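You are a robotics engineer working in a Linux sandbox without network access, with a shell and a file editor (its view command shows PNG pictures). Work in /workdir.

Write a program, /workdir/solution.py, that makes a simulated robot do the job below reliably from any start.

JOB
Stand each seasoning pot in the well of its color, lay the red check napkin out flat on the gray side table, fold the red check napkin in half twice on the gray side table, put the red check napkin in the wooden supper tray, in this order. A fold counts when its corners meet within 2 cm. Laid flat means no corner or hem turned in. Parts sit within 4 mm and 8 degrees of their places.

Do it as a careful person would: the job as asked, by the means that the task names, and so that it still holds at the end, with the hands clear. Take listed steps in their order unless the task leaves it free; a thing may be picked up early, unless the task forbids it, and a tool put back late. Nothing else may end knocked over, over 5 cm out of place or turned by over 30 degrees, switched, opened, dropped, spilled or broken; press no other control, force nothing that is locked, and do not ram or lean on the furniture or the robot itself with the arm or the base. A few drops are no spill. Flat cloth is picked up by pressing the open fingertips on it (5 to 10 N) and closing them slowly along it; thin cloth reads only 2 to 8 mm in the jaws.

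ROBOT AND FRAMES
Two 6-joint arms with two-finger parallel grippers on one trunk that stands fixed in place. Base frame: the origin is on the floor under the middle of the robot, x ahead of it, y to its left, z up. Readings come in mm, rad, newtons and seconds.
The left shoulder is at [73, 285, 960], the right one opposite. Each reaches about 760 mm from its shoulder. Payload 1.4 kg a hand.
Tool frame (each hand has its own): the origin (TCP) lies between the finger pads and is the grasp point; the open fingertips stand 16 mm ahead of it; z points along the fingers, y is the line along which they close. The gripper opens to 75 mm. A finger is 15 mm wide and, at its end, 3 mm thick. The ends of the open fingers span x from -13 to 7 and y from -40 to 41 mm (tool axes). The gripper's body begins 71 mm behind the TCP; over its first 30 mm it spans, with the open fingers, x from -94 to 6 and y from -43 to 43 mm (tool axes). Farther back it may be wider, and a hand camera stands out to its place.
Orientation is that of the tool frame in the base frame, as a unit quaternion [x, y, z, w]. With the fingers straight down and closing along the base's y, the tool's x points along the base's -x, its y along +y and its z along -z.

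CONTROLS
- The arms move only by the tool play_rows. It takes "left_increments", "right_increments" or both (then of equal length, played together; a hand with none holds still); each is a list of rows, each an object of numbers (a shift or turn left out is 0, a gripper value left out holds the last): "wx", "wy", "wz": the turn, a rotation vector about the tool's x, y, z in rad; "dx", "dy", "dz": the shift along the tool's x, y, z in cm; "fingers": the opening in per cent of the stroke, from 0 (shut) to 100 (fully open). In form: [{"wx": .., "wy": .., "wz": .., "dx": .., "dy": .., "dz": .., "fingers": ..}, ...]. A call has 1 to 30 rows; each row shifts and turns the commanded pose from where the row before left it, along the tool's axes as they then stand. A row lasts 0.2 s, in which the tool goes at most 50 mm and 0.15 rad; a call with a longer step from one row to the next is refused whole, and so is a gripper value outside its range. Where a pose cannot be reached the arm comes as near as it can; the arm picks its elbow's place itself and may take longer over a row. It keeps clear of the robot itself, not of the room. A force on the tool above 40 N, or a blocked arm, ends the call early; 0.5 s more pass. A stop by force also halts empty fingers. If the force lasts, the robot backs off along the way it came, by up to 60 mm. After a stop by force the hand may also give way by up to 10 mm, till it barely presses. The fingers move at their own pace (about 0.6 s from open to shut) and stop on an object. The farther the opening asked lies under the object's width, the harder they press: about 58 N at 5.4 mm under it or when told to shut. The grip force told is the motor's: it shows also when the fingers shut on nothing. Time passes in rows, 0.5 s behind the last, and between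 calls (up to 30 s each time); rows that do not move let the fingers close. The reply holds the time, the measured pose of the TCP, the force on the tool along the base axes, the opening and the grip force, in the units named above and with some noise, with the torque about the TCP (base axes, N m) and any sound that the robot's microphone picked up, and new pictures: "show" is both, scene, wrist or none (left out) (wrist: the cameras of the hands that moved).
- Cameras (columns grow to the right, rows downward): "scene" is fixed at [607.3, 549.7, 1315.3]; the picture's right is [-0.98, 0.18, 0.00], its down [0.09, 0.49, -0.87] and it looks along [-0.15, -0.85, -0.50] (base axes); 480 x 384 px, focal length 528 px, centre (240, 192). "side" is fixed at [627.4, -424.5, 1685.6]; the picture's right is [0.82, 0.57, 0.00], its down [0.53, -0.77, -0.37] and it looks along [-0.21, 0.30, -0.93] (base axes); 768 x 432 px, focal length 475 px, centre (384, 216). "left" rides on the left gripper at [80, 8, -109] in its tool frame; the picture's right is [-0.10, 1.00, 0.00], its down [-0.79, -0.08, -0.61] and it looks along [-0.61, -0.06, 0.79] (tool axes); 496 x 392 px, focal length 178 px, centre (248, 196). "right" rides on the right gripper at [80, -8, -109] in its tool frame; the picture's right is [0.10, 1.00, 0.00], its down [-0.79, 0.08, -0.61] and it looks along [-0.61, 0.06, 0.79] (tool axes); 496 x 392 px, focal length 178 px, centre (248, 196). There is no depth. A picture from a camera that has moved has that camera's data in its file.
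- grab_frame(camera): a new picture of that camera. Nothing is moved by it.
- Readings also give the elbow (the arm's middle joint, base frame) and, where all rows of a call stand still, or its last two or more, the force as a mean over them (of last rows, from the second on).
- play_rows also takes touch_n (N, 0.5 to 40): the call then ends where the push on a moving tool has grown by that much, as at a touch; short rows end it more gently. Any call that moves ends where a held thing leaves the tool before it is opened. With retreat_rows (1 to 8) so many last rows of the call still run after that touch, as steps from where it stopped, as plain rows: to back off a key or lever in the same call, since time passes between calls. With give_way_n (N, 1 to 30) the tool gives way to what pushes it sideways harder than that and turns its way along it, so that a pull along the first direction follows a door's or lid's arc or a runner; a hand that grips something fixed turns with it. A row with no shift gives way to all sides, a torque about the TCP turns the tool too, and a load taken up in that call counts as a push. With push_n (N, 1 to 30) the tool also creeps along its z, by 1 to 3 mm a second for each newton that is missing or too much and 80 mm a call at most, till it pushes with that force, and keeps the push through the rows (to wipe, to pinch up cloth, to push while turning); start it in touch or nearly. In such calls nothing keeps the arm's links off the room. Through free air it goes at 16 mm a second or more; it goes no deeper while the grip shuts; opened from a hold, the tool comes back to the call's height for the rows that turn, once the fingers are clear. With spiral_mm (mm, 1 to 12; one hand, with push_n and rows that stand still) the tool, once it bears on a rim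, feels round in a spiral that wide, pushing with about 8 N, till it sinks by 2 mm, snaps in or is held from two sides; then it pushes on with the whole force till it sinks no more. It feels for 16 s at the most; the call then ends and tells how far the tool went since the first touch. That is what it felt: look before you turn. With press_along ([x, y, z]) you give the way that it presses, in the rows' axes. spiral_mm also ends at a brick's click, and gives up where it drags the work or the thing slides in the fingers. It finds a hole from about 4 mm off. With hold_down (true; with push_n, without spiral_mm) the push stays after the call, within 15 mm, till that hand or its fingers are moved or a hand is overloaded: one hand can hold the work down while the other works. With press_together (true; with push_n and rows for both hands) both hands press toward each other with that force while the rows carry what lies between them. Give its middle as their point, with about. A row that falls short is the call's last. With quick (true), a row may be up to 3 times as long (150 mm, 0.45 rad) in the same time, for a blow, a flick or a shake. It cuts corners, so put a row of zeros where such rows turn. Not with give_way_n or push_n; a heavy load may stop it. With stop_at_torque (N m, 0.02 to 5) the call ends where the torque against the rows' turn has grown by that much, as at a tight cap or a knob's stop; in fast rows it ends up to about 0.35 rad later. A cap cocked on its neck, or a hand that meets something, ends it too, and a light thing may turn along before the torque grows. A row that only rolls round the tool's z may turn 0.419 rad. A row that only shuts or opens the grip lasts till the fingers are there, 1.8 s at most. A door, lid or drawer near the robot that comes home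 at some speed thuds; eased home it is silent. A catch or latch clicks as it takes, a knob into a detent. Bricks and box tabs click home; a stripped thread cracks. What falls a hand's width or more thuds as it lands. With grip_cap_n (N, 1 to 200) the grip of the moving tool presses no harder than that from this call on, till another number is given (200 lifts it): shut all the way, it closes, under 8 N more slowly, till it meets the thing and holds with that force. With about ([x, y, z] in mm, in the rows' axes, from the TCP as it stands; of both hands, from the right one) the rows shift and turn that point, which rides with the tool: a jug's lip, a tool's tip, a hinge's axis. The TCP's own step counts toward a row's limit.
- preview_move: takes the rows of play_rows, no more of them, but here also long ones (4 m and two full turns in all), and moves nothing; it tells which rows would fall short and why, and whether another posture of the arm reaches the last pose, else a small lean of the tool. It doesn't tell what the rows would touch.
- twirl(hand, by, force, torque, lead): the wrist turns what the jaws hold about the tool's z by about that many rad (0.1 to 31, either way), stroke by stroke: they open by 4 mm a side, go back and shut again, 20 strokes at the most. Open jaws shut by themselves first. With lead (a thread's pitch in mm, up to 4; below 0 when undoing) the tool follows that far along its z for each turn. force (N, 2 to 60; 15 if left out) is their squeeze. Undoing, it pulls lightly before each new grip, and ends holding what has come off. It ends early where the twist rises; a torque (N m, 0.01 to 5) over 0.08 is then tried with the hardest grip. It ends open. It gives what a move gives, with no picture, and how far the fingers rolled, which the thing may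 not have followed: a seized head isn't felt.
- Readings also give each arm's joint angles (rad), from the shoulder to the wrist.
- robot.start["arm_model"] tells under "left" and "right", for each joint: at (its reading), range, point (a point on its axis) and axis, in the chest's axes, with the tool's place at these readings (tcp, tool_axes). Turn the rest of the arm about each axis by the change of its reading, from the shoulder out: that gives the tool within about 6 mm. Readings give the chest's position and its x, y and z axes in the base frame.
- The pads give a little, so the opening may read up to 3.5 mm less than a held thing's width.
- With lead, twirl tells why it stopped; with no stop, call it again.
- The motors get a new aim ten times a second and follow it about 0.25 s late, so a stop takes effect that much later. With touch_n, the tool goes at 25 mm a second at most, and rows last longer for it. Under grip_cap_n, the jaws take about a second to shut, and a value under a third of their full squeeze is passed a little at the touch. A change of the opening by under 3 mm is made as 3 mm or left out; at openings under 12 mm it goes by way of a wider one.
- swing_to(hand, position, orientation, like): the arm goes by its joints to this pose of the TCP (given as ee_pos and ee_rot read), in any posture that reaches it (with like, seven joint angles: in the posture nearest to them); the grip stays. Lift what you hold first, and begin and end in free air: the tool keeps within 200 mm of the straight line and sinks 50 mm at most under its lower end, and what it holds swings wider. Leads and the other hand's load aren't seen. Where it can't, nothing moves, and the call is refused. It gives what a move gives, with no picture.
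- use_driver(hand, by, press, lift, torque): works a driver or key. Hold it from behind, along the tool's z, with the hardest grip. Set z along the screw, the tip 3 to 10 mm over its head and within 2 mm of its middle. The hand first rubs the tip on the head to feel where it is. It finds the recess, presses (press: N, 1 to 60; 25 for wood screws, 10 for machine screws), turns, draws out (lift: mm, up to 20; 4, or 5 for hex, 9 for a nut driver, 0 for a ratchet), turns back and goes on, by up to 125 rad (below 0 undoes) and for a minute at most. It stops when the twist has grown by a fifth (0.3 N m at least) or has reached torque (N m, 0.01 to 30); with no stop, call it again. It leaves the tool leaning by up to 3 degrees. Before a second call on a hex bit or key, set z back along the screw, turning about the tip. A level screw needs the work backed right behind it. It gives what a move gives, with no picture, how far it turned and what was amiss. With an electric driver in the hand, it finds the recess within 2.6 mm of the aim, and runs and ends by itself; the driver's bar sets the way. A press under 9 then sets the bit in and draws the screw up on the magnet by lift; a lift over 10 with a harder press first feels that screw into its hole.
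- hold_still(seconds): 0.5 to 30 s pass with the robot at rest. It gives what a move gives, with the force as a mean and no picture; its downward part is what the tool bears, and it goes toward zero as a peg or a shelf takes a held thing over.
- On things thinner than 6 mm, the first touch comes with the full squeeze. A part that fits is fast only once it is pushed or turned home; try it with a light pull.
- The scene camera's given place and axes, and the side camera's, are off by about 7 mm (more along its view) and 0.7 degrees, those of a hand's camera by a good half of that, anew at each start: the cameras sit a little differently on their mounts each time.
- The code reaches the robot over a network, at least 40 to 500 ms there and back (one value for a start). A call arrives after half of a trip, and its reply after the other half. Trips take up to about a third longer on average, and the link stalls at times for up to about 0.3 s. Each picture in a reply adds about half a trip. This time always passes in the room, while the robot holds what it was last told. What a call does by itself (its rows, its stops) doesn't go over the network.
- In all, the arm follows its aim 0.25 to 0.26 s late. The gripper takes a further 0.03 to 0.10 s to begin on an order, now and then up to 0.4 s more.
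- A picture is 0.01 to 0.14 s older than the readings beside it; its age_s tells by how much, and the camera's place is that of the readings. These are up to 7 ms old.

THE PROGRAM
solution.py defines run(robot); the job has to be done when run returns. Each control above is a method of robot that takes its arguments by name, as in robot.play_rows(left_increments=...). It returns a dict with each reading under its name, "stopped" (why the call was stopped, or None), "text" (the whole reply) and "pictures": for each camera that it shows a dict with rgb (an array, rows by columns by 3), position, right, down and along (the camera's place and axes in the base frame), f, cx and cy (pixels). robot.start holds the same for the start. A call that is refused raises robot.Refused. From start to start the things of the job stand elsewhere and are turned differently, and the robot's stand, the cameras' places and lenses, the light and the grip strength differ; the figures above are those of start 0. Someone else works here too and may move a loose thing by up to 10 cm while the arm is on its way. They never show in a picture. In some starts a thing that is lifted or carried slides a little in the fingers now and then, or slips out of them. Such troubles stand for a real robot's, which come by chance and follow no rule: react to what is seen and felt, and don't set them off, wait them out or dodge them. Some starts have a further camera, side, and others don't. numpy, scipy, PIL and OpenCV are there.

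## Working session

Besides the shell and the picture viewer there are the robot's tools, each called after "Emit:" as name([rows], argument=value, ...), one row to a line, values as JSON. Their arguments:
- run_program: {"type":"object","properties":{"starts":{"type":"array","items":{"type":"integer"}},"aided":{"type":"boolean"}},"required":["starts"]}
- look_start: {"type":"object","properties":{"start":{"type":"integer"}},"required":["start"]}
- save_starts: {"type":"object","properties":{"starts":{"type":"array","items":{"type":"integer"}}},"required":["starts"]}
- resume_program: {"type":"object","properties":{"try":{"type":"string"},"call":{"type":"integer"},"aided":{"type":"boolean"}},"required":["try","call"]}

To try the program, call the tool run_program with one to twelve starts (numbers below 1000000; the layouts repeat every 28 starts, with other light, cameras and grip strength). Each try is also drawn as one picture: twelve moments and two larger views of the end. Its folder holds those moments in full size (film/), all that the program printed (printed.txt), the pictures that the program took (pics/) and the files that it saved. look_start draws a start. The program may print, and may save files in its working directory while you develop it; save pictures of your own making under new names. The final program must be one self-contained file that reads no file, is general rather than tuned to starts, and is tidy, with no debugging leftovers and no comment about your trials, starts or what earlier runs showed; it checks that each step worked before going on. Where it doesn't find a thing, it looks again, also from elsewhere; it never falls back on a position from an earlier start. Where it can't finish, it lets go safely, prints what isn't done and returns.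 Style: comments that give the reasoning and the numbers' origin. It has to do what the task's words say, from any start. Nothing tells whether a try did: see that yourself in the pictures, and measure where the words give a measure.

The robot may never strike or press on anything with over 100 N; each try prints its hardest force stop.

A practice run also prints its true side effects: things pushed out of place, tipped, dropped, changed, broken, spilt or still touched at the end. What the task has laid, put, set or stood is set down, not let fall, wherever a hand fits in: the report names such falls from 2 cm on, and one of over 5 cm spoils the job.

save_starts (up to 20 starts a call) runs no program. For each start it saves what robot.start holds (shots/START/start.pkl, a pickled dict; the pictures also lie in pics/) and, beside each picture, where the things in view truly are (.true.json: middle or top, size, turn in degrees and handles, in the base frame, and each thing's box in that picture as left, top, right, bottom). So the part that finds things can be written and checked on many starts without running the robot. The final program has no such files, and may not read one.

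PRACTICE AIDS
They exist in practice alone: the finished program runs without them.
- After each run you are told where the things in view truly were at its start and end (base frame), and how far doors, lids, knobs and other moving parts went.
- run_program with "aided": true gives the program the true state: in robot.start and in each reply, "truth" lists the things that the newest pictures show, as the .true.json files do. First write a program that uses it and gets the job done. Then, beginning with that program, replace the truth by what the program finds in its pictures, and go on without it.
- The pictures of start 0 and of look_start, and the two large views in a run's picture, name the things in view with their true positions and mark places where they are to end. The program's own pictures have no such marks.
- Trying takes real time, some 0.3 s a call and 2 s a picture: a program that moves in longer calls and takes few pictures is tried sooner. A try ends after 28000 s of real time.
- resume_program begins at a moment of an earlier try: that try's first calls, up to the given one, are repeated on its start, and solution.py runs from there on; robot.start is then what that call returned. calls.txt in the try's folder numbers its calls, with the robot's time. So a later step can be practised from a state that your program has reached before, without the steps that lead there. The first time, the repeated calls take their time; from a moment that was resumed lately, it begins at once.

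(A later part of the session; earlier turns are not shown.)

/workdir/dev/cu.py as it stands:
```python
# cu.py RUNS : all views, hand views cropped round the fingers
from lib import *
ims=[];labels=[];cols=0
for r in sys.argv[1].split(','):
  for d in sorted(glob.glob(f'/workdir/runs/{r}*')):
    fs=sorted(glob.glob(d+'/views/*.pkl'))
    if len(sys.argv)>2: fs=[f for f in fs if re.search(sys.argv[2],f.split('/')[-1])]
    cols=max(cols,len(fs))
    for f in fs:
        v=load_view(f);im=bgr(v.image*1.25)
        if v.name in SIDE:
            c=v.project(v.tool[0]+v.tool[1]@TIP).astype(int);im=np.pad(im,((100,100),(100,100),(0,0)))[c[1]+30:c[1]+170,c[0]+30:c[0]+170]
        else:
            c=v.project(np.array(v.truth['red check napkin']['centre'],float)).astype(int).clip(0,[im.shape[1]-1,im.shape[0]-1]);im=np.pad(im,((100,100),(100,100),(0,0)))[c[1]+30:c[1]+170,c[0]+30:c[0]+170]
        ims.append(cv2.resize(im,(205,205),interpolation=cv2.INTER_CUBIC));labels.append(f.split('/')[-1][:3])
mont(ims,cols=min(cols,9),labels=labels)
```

```bash
cd /workdir && cat src/75_spread.py src/80_fold.py dev/e34.py dev/cloth3.py dev/devtools.py
```

```text
# ------------------------------------------------------- spreading the napkin
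TABLE_FRONT = -250.0      # in the room's frame, as are all places below
FREE_MIDDLES = (313, 335, 352)   # y of the napkin's middle: between the tray and the neighbours, or more to the left
HANG_Z = 1040.0           # the napkin's length over the table
LEAST_SPAN = 85.0         # between two pinches, which only hands that lean apart can manage
CORNER_INSET = 55.0       # a pinch nearer to a corner leaves it curled
# The ways of the fingertips (x, height) that lay a hanging napkin down, away from the robot (1) or
# towards it (-1). They go farther than its length, so that its trailing hem is dragged straight.
LAYING = {1: ((-262, 297), (-258, 215), (-228, 140), (-170, 80), (-100, 42), (-35, 20), (10, 12), (34, 6)),
          -1: ((60, 297), (70, 215), (15, 185), (-50, 140), (-115, 80), (-165, 28), (-198, 12), (-228, 6))}
LIKING = {1: 60, -1: -80}   # only the way out passes over the table's edge, which irons the napkin
STROKE = 62.0             # the cloth in a pinch's ridge, and on from there towards the corner
HEAP_LAYING = ((50, 297), (60, 215), (15, 175), (-60, 125), (-125, 60), (-170, 12))


def survey_cloth(rig):
    """These views cover the free table from both sides, without the hand in the way."""
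    views = []
    rig.grip({hand: 75 for hand in SIDE})
    rig.park_both()
    for hand, tour in (("left", [(-20, 410, -15)]), ("right", [(-150, 300, 5), (-40, 280, 10), (70, 320, 15)])):
        poses = [rig.vantage(hand, place(rig.room, [x, y, TABLE_Z]), 960, heading, 0) for x, y, heading in tour]
        views += [rig.look_from(hand, pose) for pose in poses if pose]
        rig.park(hand)
    return Sight(views, place(rig.room, [-290, 100, 0]), place(rig.room, [WALLS[0], 520, 0]), CLOTH_Z - 1)


class Hold:
    """Two points to pinch. The napkin is laid down with the side `out` ahead."""

    def __init__(self, merit, points, out, on_hem):
        self.merit, self.out, self.on_hem = merit, unit(at(out, 0)), on_hem
        self.points = [at(point, CLOTH_Z) for point in points]
        self.wide = on_hem and np.linalg.norm(points[1] - points[0]) > 160


def on_table(rig, points):
    return points[within(rig.room, np.c_[points, 0 * points[:, 0]])[:, 0] > TABLE_FRONT + 14]


def hem_holds(rig, sight):
    """Holds on hems that lie in the open, as far apart as these can be followed."""
    for patch in sight.patches:
        for k, hem in enumerate(patch.hems):
            if len(hem) < 2:
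                continue
            out = unit(np.mean([STEPS[k] @ patch.nodes[index][1] for index in hem], 0))
            along = np.array([-out[1], out[0]])
            line, ends, corners = [patch.nodes[index][0] for index in hem], np.zeros(2), np.zeros(2, bool)
            for i, sign in enumerate((-1, 1)):
                step, side = STEPS[(k + sign) % 4], patch.hems[(k + sign) % 4]
                last = max(hem, key=lambda index: step @ index)
                missing = step @ np.subtract(side[0], last) if len(side) > 1 else -1
                corners[i] = 0 <= missing < 5
                if corners[i]:
                    ends[i] = sign * patch.nodes[last][0] @ along + CHECK * (1 + missing) - CORNER_INSET
                else:
                    line += list(sight.outline(patch.nodes[last][0] + CHECK * out, sign * along, out) - CHECK * out)
                    ends[i] = max(sign * along @ point for point in line) - 12
            # A short straight edge without a corner may as well be a fold.
            if not corners.any() and len(hem) < 10:
                continue
            if not corners.all():
                ends += corners * np.clip(135 - ends.sum(), 0, 12)
                ends -= ~corners * max(ends.sum() - (CHECK * CHECKS - 2 * CORNER_INSET), 0) / (~corners).sum()
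            line = np.array(sorted(line, key=lambda point: point @ along))
            points = np.array([s * along + np.interp(s, line @ along, line @ out) * out for s in ends * [-1, 1]])
            if ends.sum() > LEAST_SPAN and len(on_table(rig, points)) == 2:
                yield Hold(7 * len(hem) + ends.sum() + 45 * corners.sum(), points, out, True)


def footprint(rig, sight):
    """Points of the table that have cloth on them. What stands up also hides the table behind it,
    but another piece of table in each view."""
    solid = np.all([(part.reddish > 0) | (part.seen < 1) for part in [sight] + sight.parts], 0)
    return on_table(rig, sight.xy[solid & (sight.cloth > 0)])


def heap_holds(rig, sight, inset):
    """Holds on any two ends of whatever lies there."""
    cloth = footprint(rig, sight)
    ends = [cloth[abs(s - s.max() + inset) < 19].mean(0) for s in circle(16) @ cloth.T]
    for i, j in zip(*np.triu_indices(16, 4)):
        across = np.cross(UP, at(ends[j] - ends[i], 0))
        if j - i <= 12 and np.linalg.norm(across) > LEAST_SPAN and abs(unit(across)[0]) > 0.5:
            yield Hold(0.5 * np.linalg.norm(across), (ends[i], ends[j]), across * np.sign(across[0]), False)


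def pair(middle, line, width, **options):
    """A station with both hands on a level line of this bearing, from the right hand to the left one."""
    return Station({hand: middle + SIDE[hand] * width / 2 * towards(line) for hand in SIDE},
                   rot_z(np.radians(line - 90)), **options)


class Spreading:
    """Lifting the napkin by a hold, stretching it, and laying it down in the direction `lead` at this y."""

    def __init__(self, rig, hold, lead, y):
        self.rig, self.hold, self.lead, self.y = rig, hold, lead, y
        self.care = 1 if hold.on_hem else 0.03
        self.across = 90 + np.degrees(rig.room[2])
        left = np.cross(UP, lead * hold.out) if hold.on_hem else towards(self.across)
        self.tips = dict(zip(SIDE, sorted(hold.points, key=lambda point: -point @ left)))

    def hanging(self, width):
        return pair(place(self.rig.room, [-110, self.y, HANG_Z]), self.across, width, care=0.4 * self.care)

    def lifting(self, tips):
        """The napkin is peeled off the table before it is turned, since dragging it sideways would roll it up."""
        middle, chord = (tips["left"] + tips["right"]) / 2, tips["left"] - tips["right"]
        line, width, top = bearing(chord), np.linalg.norm(chord), self.hanging(0).tips["left"]
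        peel = -self.hold.out if self.hold.on_hem else (top - middle) / 100
        points = [at(middle + back * peel, z) for back, z in ((0, 810), (20, 890), (45, 965), (70, HANG_Z))]
        turned = [pair(point, line, width, care=0.4 * self.care) for point in points]
        turned += [pair(points[-1] + s * (top - points[-1]), line + s * wrap(self.across - line), width, care=0.4 * self.care)
                   for s in (1 / 3, 2 / 3)]
        return turned + [self.hanging(width)]

    def laying(self, width):
        strokes = {hand: SIDE[hand] * STROKE * towards(self.across) for hand in SIDE}
        return [pair(place(self.rig.room, [x, self.y, CLOTH_Z + z]), self.across, width, care=self.care * (0.4 + ramp(z, 200, 50)),
                     strokes=strokes if z < 8 and self.hold.wide else ())
                for x, z in (LAYING[self.lead] if self.hold.on_hem else HEAP_LAYING)]

    def plan(self):
        """Plan the whole way, and return its cost."""
        chord = self.tips["left"] - self.tips["right"]
        plan = abs(wrap(self.across - bearing(chord))) < 105 and plan_way(   # the arms cannot cross
            self.rig, taking(self.tips, rot_z(np.radians(bearing(chord) - 90)), self.care) + self.lifting(self.tips)
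            + self.laying(np.linalg.norm(chord)), PINCH_OPENING)
        cost, self.way = plan or (BARRED, None)
        return cost

    def pull_taut(self):
        """Move the hands apart until they lag, which they do by 1 mm for each newton. Returns their span."""
        rig, width = self.rig, span(self.rig)
        while width < 330 and width - span(rig) < 7 and all(holds_cloth(rig, hand) for hand in SIDE):
            width += 12
            plan = plan_way(rig, [self.hanging(width)], 10, held=True)
            if not plan:
                break
            follow(rig, plan[1], step=12)
        LOG('   taut', round(width), round(span(rig)), rig.opening('left'), rig.opening('right'))
        return span(rig) - 3

    def run(self, sight):
        """False if the napkin could not be taken by this hold."""
        rig, hold = self.rig, self.hold
        tips = take(rig, self.way[:2], PINCH_OPENING, sight if hold.on_hem else None,
                    partial(pinch, inward=-8 * hold.on_hem * hold.out))
        if not tips:
            return False
        up = self.lifting(tips)
        way = held_way(rig, up + self.laying(np.linalg.norm(tips["left"] - tips["right"])), PINCH_OPENING)
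        if not way:
            let_go(rig, SIDE)
            return False
        follow(rig, way[:len(up)], step=25)
        width = self.pull_taut()
        DEBUG_LOOK(rig, 'taut')
        if not all(holds_cloth(rig, hand) for hand in SIDE):
            raise Trouble("the napkin has slipped")
        downs = (held_way(rig, self.laying(narrower), PINCH_OPENING) for narrower in np.arange(width, 70, -25))
        follow(rig, next(filter(None, downs), way[len(up):]), step=15)
        DEBUG_LOOK(rig, 'low')
        if hold.wide:
            # One hand smooths its corner while the other one holds the hem.
            unpinch(rig, "right", -STROKE * towards(self.across))
            press_cloth(rig, "right", [{}] * 3, 10, hold_down=True)
            unpinch(rig, "left", STROKE * towards(self.across))
            withdraw(rig, SIDE)
        else:
            let_go(rig, SIDE)
        return True


def span(rig):
    return np.linalg.norm(tip(rig, "left") - tip(rig, "right"))


def choose_spreading(rig, sight, whim, failed):
    """The most promising way to spread the napkin that the arms can manage, or None. When the
    promising ones have not helped, chance gets a say of about `whim` in their merits."""
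    options = [(hold.merit + LIKING[lead], hold, lead)
               for part in [sight] + sight.parts for hold in hem_holds(rig, part) for lead in (1, -1)]
    options += [(hold.merit, hold, -1) for hold in heap_holds(rig, sight, 31 + 6 * min(len(failed), 3))]
    options = [(merit + whim * rig.dice.normal(), hold, lead) for merit, hold, lead in options
               if all(np.linalg.norm(np.mean(hold.points, 0) - np.mean(other.points, 0)) > 18 for other in failed)]
    best = -np.inf, None
    for merit, hold, lead in sorted(options, key=lambda option: -option[0])[:30]:
        for y in FREE_MIDDLES if merit - 10 > best[0] else ():
            spreading = Spreading(rig, hold, lead, y)
            cost = spreading.plan()
            if cost < BARRED and merit - 0.6 * cost > best[0]:
                best = merit - 0.6 * cost, spreading
            if cost < 70:
                break
    return best[1]


def cheapest(plans):
    plans = [plan for plan in plans if plan]
    LOG('   plans', [round(plan[0]) for plan in plans])
    return min(plans, key=lambda plan: plan[0])[1] if plans else None


def fetch(rig, sight):
    """Draw the napkin, by its leading part, to where both hands reach it."""
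    cloth = footprint(rig, sight)
    shift = place(rig.room, [-110, FREE_MIDDLES[0], 0]) - at(cloth.mean(0), 0)
    point = at(cloth[cloth @ shift[:2] >= np.percentile(cloth @ shift[:2], 40)].mean(0), CLOTH_Z)
    ends = [point + 60 * UP, point + shift + 60 * UP, point + shift + 25 * unit(shift) + 15 * UP]
    way = cheapest(plan_way(rig, taking({hand: point}, np.eye(3), 0.02) + [Station({hand: end}, np.eye(3), 0.02) for end in ends],
                            PINCH_OPENING) for hand in SIDE)
    if not way or not take(rig, way[:1], PINCH_OPENING):
        return False
    follow(rig, way[1:])
    let_go(rig, way[0])
    return True


def set_down(rig):
    """After any trouble with the napkin: bring it down on the free table with one hand, and park both."""
    holding = [hand for hand in SIDE if holds_cloth(rig, hand)]
    for hand in SIDE:
        if hand not in holding[-1:]:
            let_go(rig, [hand])
            rig.park(hand)
    for hand in holding[-1:]:
        start, end = tip(rig, hand), place(rig.room, [-130, FREE_MIDDLES[0] + 60 * SIDE[hand], CLOTH_Z + 15])
        points = [at(start, max(start[2], 900)), at(end + [120, 0, 0], max(start[2], 900)), end + [70, 0, 90], end]
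        way = held_way(rig, [Station({hand: point}, np.eye(3), 0.02) for point in points], PINCH_OPENING)
        if not way:
            raise Trouble("there is no way to set the napkin down")
        follow(rig, way)
        let_go(rig, [hand])
        rig.park(hand)


# --------------------------------------------------------- folding the napkin
# A pinch across the line of a fold raises a ridge on it. Lifted by that, the napkin hangs in two
# equal halves, and it is laid down with the crease ahead, along this way (travel, height).
FOLD_LAYING = ((0, 165), (50, 142), (100, 122), (150, 85), (190, 35), (205, 9))
TRAY_LAYING = ((0, 165), (15, 135), (60, 115), (110, 80), (150, 35), (165, 9))


class Laying:
    """Taking a ridge of bearing `line` at `tips`, turning it by `turn`, and laying it down at `end`,
    going towards `lead`. The fingers tilt to point back along the cloth, which then need not bend."""

    def __init__(self, rig, tips, line, turn, end, lead, tilt=40, profile=FOLD_LAYING):
        self.rig, self.line, self.turn, self.lead, self.tilt = rig, line, turn, lead, tilt
        self.points = [end + (s - profile[-1][0]) * towards(lead) + z * UP for s, z in profile]
        self.cost, self.way = plan_way(rig, taking(tips, rot_z(np.radians(line)), 10) + self.stations(tips), RIDGE_OPENING) or (BARRED, None)

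    def stations(self, tips):
        middle = sum(tips.values()) / len(tips)

        def station(point, turned, tilted):
            R = rot_z(np.radians(turned * self.turn))
            frame = rot(np.radians(tilted * self.tilt) * np.cross(UP, towards(self.lead))) @ R @ rot_z(np.radians(self.line))
            return Station({hand: point + R @ (p - middle) for hand, p in tips.items()}, frame, 3)

        up = [station(at(middle + s * (self.points[0] - middle), z), s, 0) for s, z in ((0, 830), (0, 912), (1 / 3, 918), (2 / 3, 918))]
        return up + [station(point, 1, min(i / 3, 1)) for i, point in enumerate(self.points)]

    def run(self, sight, grab=take_crest):
        rig, hands = self.rig, list(self.way[-1])
        LOG('   lay', round(self.cost), 'turn', round(self.turn), 'lead', round(self.lead), within(rig.room, self.points[-1])[:2])
        tips = take(rig, self.way[:len(hands)], RIDGE_OPENING, sight, grab)
        way = tips and held_way(rig, self.stations(tips), 20)
        if not way:
            if tips:
                let_go(rig, hands)
            return False
        follow(rig, way[:5], step=15)
        DEBUG_LOOK(rig, 'hang')
        follow(rig, way[5:], step=15)
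        LOG('   end', [int(np.degrees(np.arcsin(rig.tool(hand)[1][2, 1]))) for hand in hands])
        let_go(rig, hands, 16)
        return True


def best(layings):
    layings = sorted(layings, key=lambda laying: laying.cost)
    LOG('   costs', [round(laying.cost) for laying in layings])
    return layings[0] if layings and layings[0].way else None


def grid_frame(patch, heading):
    """The middle of a patch, its step that leads towards `heading`, and how many of them lead to its last line."""
    lines = patch.lines()
    middle = (lines[:2] - lines[2:]) / 2
    k = (STEPS @ patch.around(middle, 5)[1] @ towards(heading)[:2]).argmax()
    return middle, STEPS[k], (lines[k] + lines[k - 2]) / 2


def folding(rig, tips, line, lead, ends):
    """The best way to fold along the line of this bearing, so that the crease comes to one of the `ends`."""
    lead += np.degrees(rig.room[2])
    return best(Laying(rig, tips, line, wrap(2 * (lead + 90 - line)) / 2, place(rig.room, at(end, CLOTH_Z)), lead) for end in ends)


def first_fold(rig, sight, lead=180):
    patch = sight.patches[0]
    middle, left, _ = grid_frame(patch, 90)
    tips = {hand: at(patch.around(middle + SIDE[hand] * 8 * left)[0], CLOTH_Z) for hand in SIDE}
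    LOG('FOLD1', patch.lines(), [within(rig.room, p)[:2] for p in tips.values()])
    laying = folding(rig, tips, bearing(tips["left"] - tips["right"]), lead, [(x, FREE_MIDDLES[0]) for x in ((-205, -175) if lead else (-80,))])
    return bool(laying) and laying.run(sight, pinch)


def second_fold(rig, sight, depth=3.0):
    patch = sight.patches[0]
    middle, out, half = grid_frame(patch, 0)
    point, steps = patch.around(middle + (half - depth) * out, 3)
    LOG('FOLD2', patch.lines(), within(rig.room, at(point, 0))[:2])
    x = within(rig.room, at(point, 0))[0]
    laying = folding(rig, {"right": at(point, CLOTH_Z + 1)}, bearing(out @ steps), -90, [(x, 225)])
    return bool(laying) and laying.run(sight)


def to_tray(rig, sight, bite=45, narrow=22, height=8):
    patch = sight.patches[0]
    middle, ahead, _ = grid_frame(patch, -90)
    point, steps = patch.around(middle, 3)
    out = unit(at(ahead @ steps, 0))
    edge = at(point, CLOTH_Z + 1) + out * (sight.read(sight.cloth, at(point, 0) + np.arange(120)[:, None] * out) > 0.5).sum()
    LOG('TRAY', patch.lines(), within(rig.room, edge)[:2])
    opening = bite + 12
    lead = -90 + np.degrees(rig.cal.tray[2])
    laying = best(Laying(rig, {"right": edge - (bite - opening / 2) * out}, bearing(out) + 90, wrap(lead - bearing(out)),
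                         place(rig.cal.tray, BAY + [0, -60, 4]), lead, tilt, TRAY_LAYING) for tilt in (25,))
    return bool(laying) and laying.run(sight, partial(take_crest, opening=opening, narrow=narrow, height=height))
def spread_until(rig, hist, ops=6):
    failed, whim, last = [], 0, 0
    for op in range(ops + 1):
        sight = survey_cloth(rig); found = sight.patches; NAP(rig, f'op{op}'); hist.append(rig.open)
        LOG('   patches', [len(p.nodes) for p in found], found and [len(h) for h in found[0].hems])
        if FLAT(rig) or op == ops: return sight
        n = len(found[0].nodes) if found else 0
        whim = 0 if n > last + 10 or op == 0 else whim + 25; last = max(last, n)
        try:
            sp = choose_spreading(rig, sight, whim, failed)
            if not sp: hist.append('fetch'); fetch(rig, sight); failed = []; continue
            hist.append(('wide' if sp.hold.wide else 'hem' if sp.hold.on_hem else 'heap') + '%+d' % sp.lead)
            LOG('OP', hist[-1], sp.y, [within(rig.room, p)[:2].round().tolist() for p in sp.hold.points])
            if sp.run(sight): failed = []
            else: failed.append(sp.hold); hist.append('miss')
        except Trouble as e:
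            LOG('TROUBLE', e); hist.append('(' + str(e)[:40] + ')'); set_down(rig)
def run(robot):
    rig = dev_start(robot); hist = []
    try:
        sight = spread_until(rig, hist)
        if rig.open > 0.92:
            hist.append(first_fold(rig, sight, 180 * (START % 2))); sight = survey_cloth(rig); hist.append(CORN(rig, 'fold1')[:2])
    except Trouble as e: LOG('TROUBLE', e); hist.append(str(e))
    print(*hist)


def W(rig, x, y, z): return place(rig.room, [x, y, z])
def NAP(rig, tag=''):
    t = {t['name']: t for t in LAST_TRUTH[0] or [] if 'centre' in t}.get('red check napkin')
    if t is None: LOG('   NAP', tag, None); return
    c = np.array(t['own_corners'], float); rig.corners = c; rig.open = t.get('lies_open') or 0
    LOG('NAP', tag, 'view', _n[0], (c - at(rig.room, 0)).round().astype(int).tolist(), t.get('lies_open'), t.get('top_z'), 'sides', np.linalg.norm(c - np.roll(c, 1, 0), axis=1).round().astype(int).tolist(), 't', rig.reading['t'], 'real', round(time.time() - T0), 'call', _calls[0])
    return c
def DEBUG_LOOK(rig, tag):
    rig.look('scene'); NAP(rig, tag)
_calls = [0]
def dev_start(robot):
    rig = dev_rig(robot)
    if robot.start['t'] == 0:
        try: seat_pots(rig)
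        except Trouble as e: print('POTS', e)
        rig.park('right')
        pickle.dump((rig.cal.state, rig.cal.cov, rig.fixed), open(f'/workdir/cache/{START}.pkl', 'wb'))
    rig.handled = None; rig.grip({'right': 75}, grip_cap_n=200)
    LOG('CLOTH'); return rig

def CORN(rig, tag):
    c = NAP(rig, tag)
    if c is None: return 'none'
    D = np.linalg.norm(c[:, None] - c[None], axis=2); d = np.sort(D[np.triu_indices(4, 1)])
    return d.round().astype(int).tolist()
def FLAT(rig):
    c = rig.corners
    return rig.open > 0.95 and np.linalg.norm(c - np.roll(c, 1, 0), axis=1).min() > 281
def NEXT(specs):
    f = '/workdir/cache/counter'; k = int(open(f).read()); open(f, 'w').write(str(k + 1)); LOG('SPEC', k); return specs[k % len(specs)]
def TRUE(rig, hand='scene'):
    g = rig.robot.grab_frame(camera=hand)
    return np.array([t for t in g['truth'] if t['name'] == 'red check napkin'][0]['own_corners'], float)
def edge_pinch(rig, hand, edge, inw, R, d, newtons):
    opening = d + 14
    p = edge + (d - opening / 2) * inw
    rig.travel(hand, tip_pose(p + 50 * UP, R), opening=opening)
    touch(rig, hand, p, R, opening, newtons)
    s = np.sign(R[:, 1] @ inw); n = 4
    press_cloth(rig, hand, [{"fingers": f / .75, 'dy': s * opening / n / 20} for f in np.linspace(opening, 0, n + 1)[1:]], newtons)
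    p = at(tip(rig, hand), CLOTH_Z); rig.move({hand: [tip_pose(p + 8 * UP, R)]}, step=10)
    LOG('   edge', hand, rig.opening(hand), p - edge); rig.look(hand)
    return p


# ---- development only
import pickle, time, os, json
np.set_printoptions(precision=1, suppress=True, linewidth=170)
T0 = time.time()
def save_cal(rig): pickle.dump((rig.cal.state, rig.cal.cov, rig.fixed), open('cal.pkl', 'wb'))
import re
START = int(re.search(r'start(\d+)', os.getcwd()).group(1))
CAL_RUN = None
def dev_rig(robot):
    if robot.start['t'] == 0:
        rig = Rig(robot); rig.calibrate(); save_cal(rig)
        pickle.dump((rig.cal.state, rig.cal.cov, rig.fixed), open(f'/workdir/cache/{START}.pkl', 'wb'))
        return rig
    state, cov, fixed = pickle.load(open(f'/workdir/runs/{CAL_RUN}_start{START}/cal.pkl' if CAL_RUN else f'/workdir/cache/{START}.pkl', 'rb'))
    robot.start['pictures'] = {n: None for n in fixed}
    rig = Rig(robot); rig.cal.state, rig.cal.cov = state, cov; rig.room = rig.cal.tray.copy()
    rig.pots = {c: well_top(rig, c) for c in COLOURS}
    return rig
_look = Rig.look
_n = [0]
def _dev_look(self, name):
    g = self.robot.grab_frame(camera=name)
    view = View(name, g['pictures'][name], self.reading)
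    self.cal.pose_view(view)
    if name in SIDE: view.hide_hand(view.tool, view.opening)
    _n[0] += 1; LAST_TRUTH[0] = g.get('truth')
    os.makedirs('views', exist_ok=True)
    pickle.dump(dict(name=name, picture=g['pictures'][name], reading={k: v for k, v in self.reading.items() if k not in ('pictures', 'truth', 'arm_model')}, camera=view.camera, tool=getattr(view, 'tool', None),
                     tools={h: self.tool(h) for h in SIDE}, truth=g.get('truth'), tray=self.cal.tray.copy()), open(f'views/{_n[0]:03d}_{name}.pkl', 'wb'))
    return view
Rig.look = _dev_look
_logf = open('log.txt', 'a')
def LOG(*a): print(*a, file=_logf, flush=True)
def ANGLES(R):
    d = R @ [0, 1, 0]; return int(round(np.degrees(np.arctan2(-d[0], d[1])))), int(round(np.degrees(np.arccos(-R[2, 2]))))
def DEBUG_HOVER(rig, colour, hover, foot):
    v = rig.look('right'); T = {t['name']: t for t in LAST_TRUTH[0] or [] if 'centre' in t}
    if colour + ' seasoning pot' in T and 'wooden supper tray' in T:
        W = np.array(T['wooden supper tray']['centre'][:2]) + WELLS[COLOURS.index(colour), :2]; P = T[colour + ' seasoning pot']
        p, R = rig.tool('right')
        LOG('hover', colour, 'true off', np.array(P['centre']) - at(W, 797.5), 'tilt', P['tilt'], 'tray', rig.cal.tray[:2] - T['wooden supper tray']['centre'][:2])
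LAST_TRUTH = [None]
_play = Rig.play
def _dev_play(self, rows, **o):
    r = _play(self, rows, **o)
    if r: LOG('   STOP', list(rows), r[:90], self.reading['t'])
    if re.search('short|reach|itself|other', self.reading['text']): LOG('   TEXT', [l[:200] for l in self.reading['text'].split('\n') if re.search('short|reach|itself|other', l)])
    snd = [l for l in self.reading['text'].split('\n') if 'sound' in l or 'heard' in l or 'thud' in l]
    if snd: LOG('   SOUND', snd, self.reading['t'])
    return r
Rig.play = _dev_play
```

```bash
cd /workdir && cat dev/lib.py | head -120; cat dev/t31.py; cat dev/show.sh
```

```text
import glob,pickle,sys,json
sys.path.insert(0,'/workdir/dev')
for _f in sorted(glob.glob('/workdir/src/[0-8]*.py')): exec(compile(open(_f).read(),_f,'exec'))
np.set_printoptions(precision=2,suppress=True,linewidth=170)
from mont import mont
def truth_of(i):
    th={}
    for f in glob.glob(f'/workdir/shots/{i}/pics/*.true.json'):
        for t in json.load(open(f))['things']: th[t['name']+('_top' if 'top' in t else '')]=t
    return th
def load_view(f):
    d=pickle.load(open(f,'rb'));v=View(d['name'],d['picture'],d['reading']);v.camera=d['camera'];v.d=d;v.file=f
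    if v.name in SIDE: v.tool=d['tool'];v.hide_hand(v.tool,v.opening)
    v.truth={t['name']:t for t in d['truth'] or [] if 'centre' in t}
    return v
def bgr(im): return np.clip(im[...,::-1],0,255).astype(np.uint8)
def ortho(v,x0,x1,y0,y1,res=1.,z=742):
    X,Y=np.meshgrid(np.arange(x1,x0,-res),np.arange(y1,y0,-res),indexing='ij')
    im=bgr(sample(v.image,v.project(np.stack([X,Y,0*X+z],-1)))*1.3).copy()
    for x in range(int(x0)//50*50+50,int(x1),50):
        for y in range(int(y0)//50*50+50,int(y1),50): cv2.circle(im,(int((y1-y)/res),int((x1-x)/res)),1,(255,255,0),-1)
        cv2.putText(im,str(x),(0,int((x1-x)/res)),0,.35,(255,255,0))
    for y in range(int(y0)//50*50+50,int(y1),50): cv2.putText(im,str(y),(int((y1-y)/res)-10,im.shape[0]-3),0,.35,(255,255,0))
    n=v.truth.get('red check napkin')
    if n:
        for i,c in enumerate(n['own_corners']):
            c=v.on_plane(v.project(np.array(c,float)),z);cv2.putText(im,str(i),(int((y1-c[1])/res)+3,int((x1-c[0])/res)),0,.4,(0,255,0));cv2.circle(im,(int((y1-c[1])/res),int((x1-c[0])/res)),2,(0,255,0),-1)
    return im
class FakeRobot:
    def __init__(s, fixed):
        s.start={'pictures':{n:None for n in fixed},'t':1}
        for h in SIDE:
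            p,R=np.array([215.,320*SIDE[h],1000]),aim(0,5)
            s.start.update({h+'_ee_pos':p,h+'_ee_rot':Rotation.from_matrix(R).as_quat(),h+'_joint angles':np.insert(inverse(h,p,R),2,0),h+'_gripper_width':75.})
def fake_rig(start,tray=None):
    state,cov,fixed=pickle.load(open(f'/workdir/cache/{start}.pkl','rb'))
    rig=Rig(FakeRobot(fixed));rig.cal.state,rig.cal.cov=state,cov
    if tray is not None: rig.cal.state[:3]=tray
    rig.room=rig.cal.tray.copy();rig.pots={c:well_top(rig,c) for c in COLOURS};return rig
def LOG(*a): pass
class KinRobot(FakeRobot):
    """kinematic stand-in, to catch slips of the pen; pictures: a flat image warped from a Sight"""
    Refused=RuntimeError
    def __init__(s,fixed,S=None):
        super().__init__(fixed);s.r=dict(s.start,stopped=None,text='',t=0);s.S=S;s.n=0
        for h in SIDE: s.r[h+'_ft_force']=[0,0,0]
    def play_rows(s,**k):
        s.r=dict(s.r);s.n+=1
        for h in SIDE:
            rows=k.get(h+'_increments')
            if not rows: continue
            assert 1<=len(rows)<=30
            p,R=read_pose(s.r,h)
            for row in rows:
                d=np.array([10*row.get(a,0) for a in ('dx','dy','dz')]);w=[row.get(a,0) for a in ('wx','wy','wz')]
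                assert np.linalg.norm(d)<=50 and np.linalg.norm(w)<=.15,row
                json.dumps(row)
                p=p+R@d;R=R@rot(w)
                if 'fingers' in row: assert 0<=row['fingers']<=100;s.r[h+'_gripper_width']=max(row['fingers']*.75,1.5)
            q=inverse(h,p,R)
            s.r.update({h+'_ee_pos':p,h+'_ee_rot':Rotation.from_matrix(R).as_quat()})
            if q is not None: s.r[h+'_joint angles']=np.insert(q,2,0)
        return s.r
    def preview_move(s,**k):
        assert all(len(r)<=30 for r in k.values());json.dumps(k);return {'text':'every row is in reach'}
    def grab_frame(s,camera):
        p,R=read_pose(s.r,camera if camera in SIDE else 'right');g=-SIDE.get(camera,-1)
        A=R@np.array([[.1*g,1,0],[-.79,.08*g,-.61],[-.61,.06*g,.79]]).T
        pic=dict(rgb=np.full((392,496,3),120,np.uint8),position=p+R@[80,-8*g,-109],right=A[:,0],down=A[:,1],along=A[:,2],f=178,cx=248,cy=196)
        if s.S is not None and camera in SIDE:
            v=View(camera,pic,s.r);s.rig.cal.pose_view(v)
            im=s.S.read(s.S.rgb,v.on_plane(np.stack(np.meshgrid(np.arange(496)+.5,np.arange(392)+.5),-1),742));pic['rgb']=np.where(im>0,im,120).clip(0,255).astype(np.uint8)
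        return {'pictures':{camera:pic}}
def kin_rig(start,S=None):
    rig=fake_rig(start,None if S is None else S.tray);rig.robot=KinRobot(rig.fixed,S);rig.robot.rig=rig;return rig
def ANGLES(R):
    d = R @ [0, 1, 0]; return int(round(np.degrees(np.arctan2(-d[0], d[1])))), int(round(np.degrees(np.arccos(-R[2, 2])))), int(round(np.degrees(np.arcsin(R[2,1]))))
def DEBUG_LOOK(*a): pass
def DEBUG_HOVER(*a): pass
from lat import *
import lib,time
lib.LOG=lambda *a: print(*a) if 'costs' in a[0] or 'lay' in a[0] else 0
S=sight_of('042:25:49');rig=kin_rig(25,S);t=time.time()
print(first_fold(rig,S),first_fold(rig,S,0),rig.robot.n,time.time()-t)
S2=survey_cloth(rig);print(len(S2.patches[0].nodes));sp=choose_spreading(rig,S2,0,[]);print(sp.hold.wide,sp.lead,sp.run(S2),rig.robot.n,time.time()-t)
rig.grip({'left':0,'right':0});set_down(rig);print(fetch(rig,S2))
#!/bin/bash
# show.sh N [regex for close-ups]: logs and pictures of the last N runs
cd /workdir; rs=$(ls -d runs/* | tail -$1 | xargs -n1 basename | paste -sd,)
date; for d in ${rs//,/ }; do echo $d; cut -c1-${W:-150} runs/$d/log.txt | grep -v -E "^(CLOTH|NAP end)" | grep -E "${G:-.}"; done
cd dev; python3 seq.py $rs "${S:-.}"
if [ -n "$2" ]; then mv ../v.png ../v1.png; python3 cu.py $rs "$2"; python3 -c "
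import cv2,numpy as np
a,b=cv2.imread('../v1.png'),cv2.imread('../v.png');w=max(a.shape[1],b.shape[1]);cv2.imwrite('../v.png',np.vstack([np.pad(x,((0,0),(0,w-x.shape[1]),(0,0))) for x in (a,b)]))"; fi
```

```bash
cd /workdir && sed -i "s/for h in SIDE: s.r\[h+'_ft_force'\]=\[0,0,0\]/for h in SIDE: s.r[h+'_ft_force']=[0,0,0];s.r[h+'_moment']=[0,0,0]/" dev/lib.py && cd dev && timeout 500 python3 t31.py 2>&1 | tail -20; cd .. && python3 dev/build.py dev/devtools.py dev/cloth3.py dev/e34.py && python3 -c "import solution" ; rm -f log.txt; cat src/55_pots.py
```

```text
   costs [29, 35]
   lay 29 turn 3 lead 180 [-205.  313.]
   costs [42]
   lay 42 turn 3 lead 0 [-80. 313.]
True True 42 5.029407024383545
359
False 1 True 88 13.34678030014038
True


# -------------------------------------------------------------- seating pots
POT_HAND = "right"   # the tray and all places where pots stand are within its reach
GRIP_DEPTH = 6.0     # of the TCP under the cap's dome: the fingertips stay above the tray's rim
CARRY_Z = 817.0      # of a carried pot's foot: over the other pots (802) and the heaped napkin


def well_top(rig, colour):
    """Where the cap of a seated pot is."""
    return place(rig.cal.tray, at(WELLS[COLOURS.index(colour)], TRAY_FLOOR_Z + CAP_HEIGHT))


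def survey_pots(rig, colours, height):
    """Look over the whole free table for these pots."""
    spots = ((-200, -50, -15), (-190, 90, 0), (-180, 230, 15), (-150, 370, 35), (-30, 340, 30), (-40, 210, 15))
    poses = [rig.vantage(POT_HAND, place(rig.room, [x, y, TABLE_Z + CAP_HEIGHT]), height, heading, 5)
             for x, y, heading in spots]
    rig.grip({POT_HAND: 75})
    views = [rig.look_from(POT_HAND, pose) for pose in poses[::-1] if pose]
    for colour in colours:
        rig.pots.pop(colour, None)
    rig.pots.update(find_pots(views, rig.cal.tray, colours))


def plan_pot(rig, colour):
    """How to hold a pot: a merit and the hand's orientations at the pot and at its well. Both have
    the same lean, so that the pot stays upright. Upright fingers are the most exact, but beside
    the wall only a hand that leans towards it has room. None if there is no room at all."""
    plans = []
    for lean in range(0, 49, 8):
        ends = []
        for top, opening, enough in ((rig.pots[colour], 52, 18), (well_top(rig, colour), 44, 9)):
            options = [(-99, 0)]
            for heading in range(-120, 121, 15):
                poses = [(top + (z - GRIP_DEPTH) * UP, aim(heading, lean)) for z in (0, 25, 77)]
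                if min(rig.slack(POT_HAND, pose) for pose in poses[::2]) > 0.1:
                    gap = min(rig.clearance(POT_HAND, pose, opening, colour) for pose in poses)
                    options.append((min(gap, enough) - abs(heading) / 90, heading))
            ends.append(max(options))
        if min(ends)[0] > 2:
            plans.append((ends[0][0] + ends[1][0] - lean / 16, aim(ends[0][1], lean), aim(ends[1][1], lean)))
    return max(plans, key=lambda plan: plan[0], default=None)


def holds_pot(rig):
    return 28 < rig.opening(POT_HAND) < 38   # a pot reads 33


def pick_pot(rig, colour, R):
    """Take the pot by its cap and lift it. Returns where its foot is in the tool frame, or None."""
    top = rig.pots[colour]
    rig.travel(POT_HAND, (top + (77 - GRIP_DEPTH) * UP, R), opening=52)
    # Look from close by: that is more exact, and the pot may have been moved meanwhile.
    fits = []
    for height in (71, 45):
        rig.go({POT_HAND: [(top + height * UP, R)]})
        fits.append(fit_cap(rig.look(POT_HAND), colour, top))
        top = top if fits[-1] is None else fits[-1]
    if all(fit is None for fit in fits):
        rig.rise([POT_HAND], 40)
        return None
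    rig.pots[colour] = top
    rig.go({POT_HAND: [(top + 30 * UP, R)]})
    rig.settle(POT_HAND, (top + 30 * UP, R), 1.5)
    if not rig.move({POT_HAND: [(rig.goal(POT_HAND)[0] - (30 + GRIP_DEPTH) * UP, R)]}, step=12):
        rig.grip({POT_HAND: 0}, grip_cap_n=35)
    if not holds_pot(rig):
        rig.grip({POT_HAND: 52})
        rig.rise([POT_HAND], 77, step=20)
        return None
    p, R = rig.tool(POT_HAND)
    foot = R.T @ (at(top, TABLE_Z) - p) * [1, 0, 1]   # the closing fingers have centred it
    del rig.pots[colour]
    rig.move({POT_HAND: [(rig.goal(POT_HAND)[0] + (CARRY_Z - TABLE_Z) * UP, R)]}, step=15)
    return foot


def look_at_tray(rig, hand):
    """Fit the tray in a new picture of this hand. It is light and may have slid, and leaving
    it some freedom also takes up what the hand strays in just this posture."""
    view = rig.look(hand)
    if holds_pot(rig):
        view.hide(view.tool[0] + np.array([[x, y, z] for x in (-22, 22) for y in (-22, 22) for z in (-50, 15)]))
    rig.cal.loosen_tray(3)
    if not rig.cal.see_tray(view):
        LOG('   tray not fitted', getattr(view, 'stats', None))
        rig.cal.loosen_tray(20)
        rig.cal.see_tray(view, rough=True)
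    return view


def let_pot_go(rig):
    """Open just enough to clear the neighbours, and rise."""
    rig.grip({POT_HAND: 44})
    rig.rise([POT_HAND], 75, step=15)


def put_pot(rig, colour, R, foot, origin):
    """Carry the held pot to its well and seat it. If it won't go in, stand it where it was."""
    def pose(z):
        return at(well_top(rig, colour), z) - R @ foot, R

    def foot_z():
        p, R = rig.tool(POT_HAND)
        return (p + R @ foot)[2]

    def sink(mm):
        rig.move({POT_HAND: [(rig.goal(POT_HAND)[0] - mm * UP, R)]}, step=5)
        LOG('   foot', round(foot_z(), 1), rig.reading['right_ft_force'])

    try:
        rig.travel(POT_HAND, pose(CARRY_Z), step=25)
    except Trouble:
        if not holds_pot(rig):
            return False
        raise
    for feel_round in (False, True):
        look_at_tray(rig, POT_HAND)
        if not holds_pot(rig) or rig.move({POT_HAND: [pose(RING_Z + 7)]}, step=12):
            break
        rig.settle(POT_HAND, pose(RING_Z + 7))
        DEBUG_HOVER(rig, colour, pose(RING_Z + 7), foot)
        # The arm gives by about 1 mm for each newton, so a pot that meets the ring bears lightly.
        sink(15)
        if foot_z() < RING_Z - 2.5:
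            sink(foot_z() - TRAY_FLOOR_Z)
        elif feel_round:
            rig.press(POT_HAND, [{}] * 6, 6, spiral_mm=7)
        if holds_pot(rig) and foot_z() < RING_Z - 7:   # the well is 17 deep
            let_pot_go(rig)
            return True
        rig.rise([POT_HAND], CARRY_Z - foot_z(), step=15)
    if holds_pot(rig):
        rig.travel(POT_HAND, (origin[0] + (CARRY_Z - TABLE_Z) * UP, origin[1]), step=25)
        rig.move({POT_HAND: [(origin[0] + 20 * UP, origin[1])]}, step=12)
        rig.press(POT_HAND, [{}] * 12, 4)
        let_pot_go(rig)
    return False


def unseated_pots(rig):
    """The colours whose cap does not show over its well, seen from two sides if need be."""
    missing = list(COLOURS)
    for heading in (0, -25):
        pose = rig.vantage(POT_HAND, place(rig.cal.tray, [WELLS[0, 0], 0, 800]), 910, heading, 0)
        if missing and pose:
            rig.travel(POT_HAND, pose, opening=75)
            view = look_at_tray(rig, POT_HAND)
            fits = {colour: fit_cap(view, colour, well_top(rig, colour)) for colour in missing}
            LOG('check', {c: None if f is None else (f - well_top(rig, c))[:2].round(1).tolist() for c, f in fits.items()})
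            missing = [colour for colour, fit in fits.items()
                       if fit is None or np.linalg.norm(fit - well_top(rig, colour)) > 5]
    return missing


def seat_pots(rig):
    todo, lost = list(COLOURS), True
    for attempt in range(12):
        if not todo:
            todo = unseated_pots(rig)
            if not todo:
                return
            lost = True
        if lost:
            survey_pots(rig, todo, 930 - 20 * (attempt % 3))
            LOG('survey', {c: p[:2].round().tolist() for c, p in rig.pots.items() if c in todo})
        plans = [(plan_pot(rig, colour), colour) for colour in todo if colour in rig.pots]
        # The pot with most room goes first, which makes room for the others.
        plans = sorted((plan for plan in plans if plan[0]), key=lambda plan: -plan[0][0])
        lost = True
        if plans:
            (_, R_pot, R_well), colour = plans[0]
            rig.handled = colour
            LOG('plan', colour, [ANGLES(R) for R in (R_pot, R_well)])
            foot = pick_pot(rig, colour, R_pot)
            origin = (rig.goal(POT_HAND)[0] - (CARRY_Z - TABLE_Z) * UP, R_pot)
            if foot is not None and put_pot(rig, colour, R_well, foot, origin):
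                todo.remove(colour)
                rig.pots[colour], lost = well_top(rig, colour), False
            LOG('done', colour, foot is not None, not lost, rig.reading['t'])
    raise Trouble("not seated: the " + ", ".join(todo) + " pot")Traceback (most recent call last):
  File "<string>", line 1, in <module>
    import solution
  File "/workdir/solution.py", line 1874, in <module>
    START = int(re.search(r'start(\d+)', os.getcwd()).group(1))
                ^^^^^^^^^^^^^^^^^^^^^^^^^^^^^^^^^^^^^^^^^^^
AttributeError: 'NoneType' object has no attribute 'group'
```

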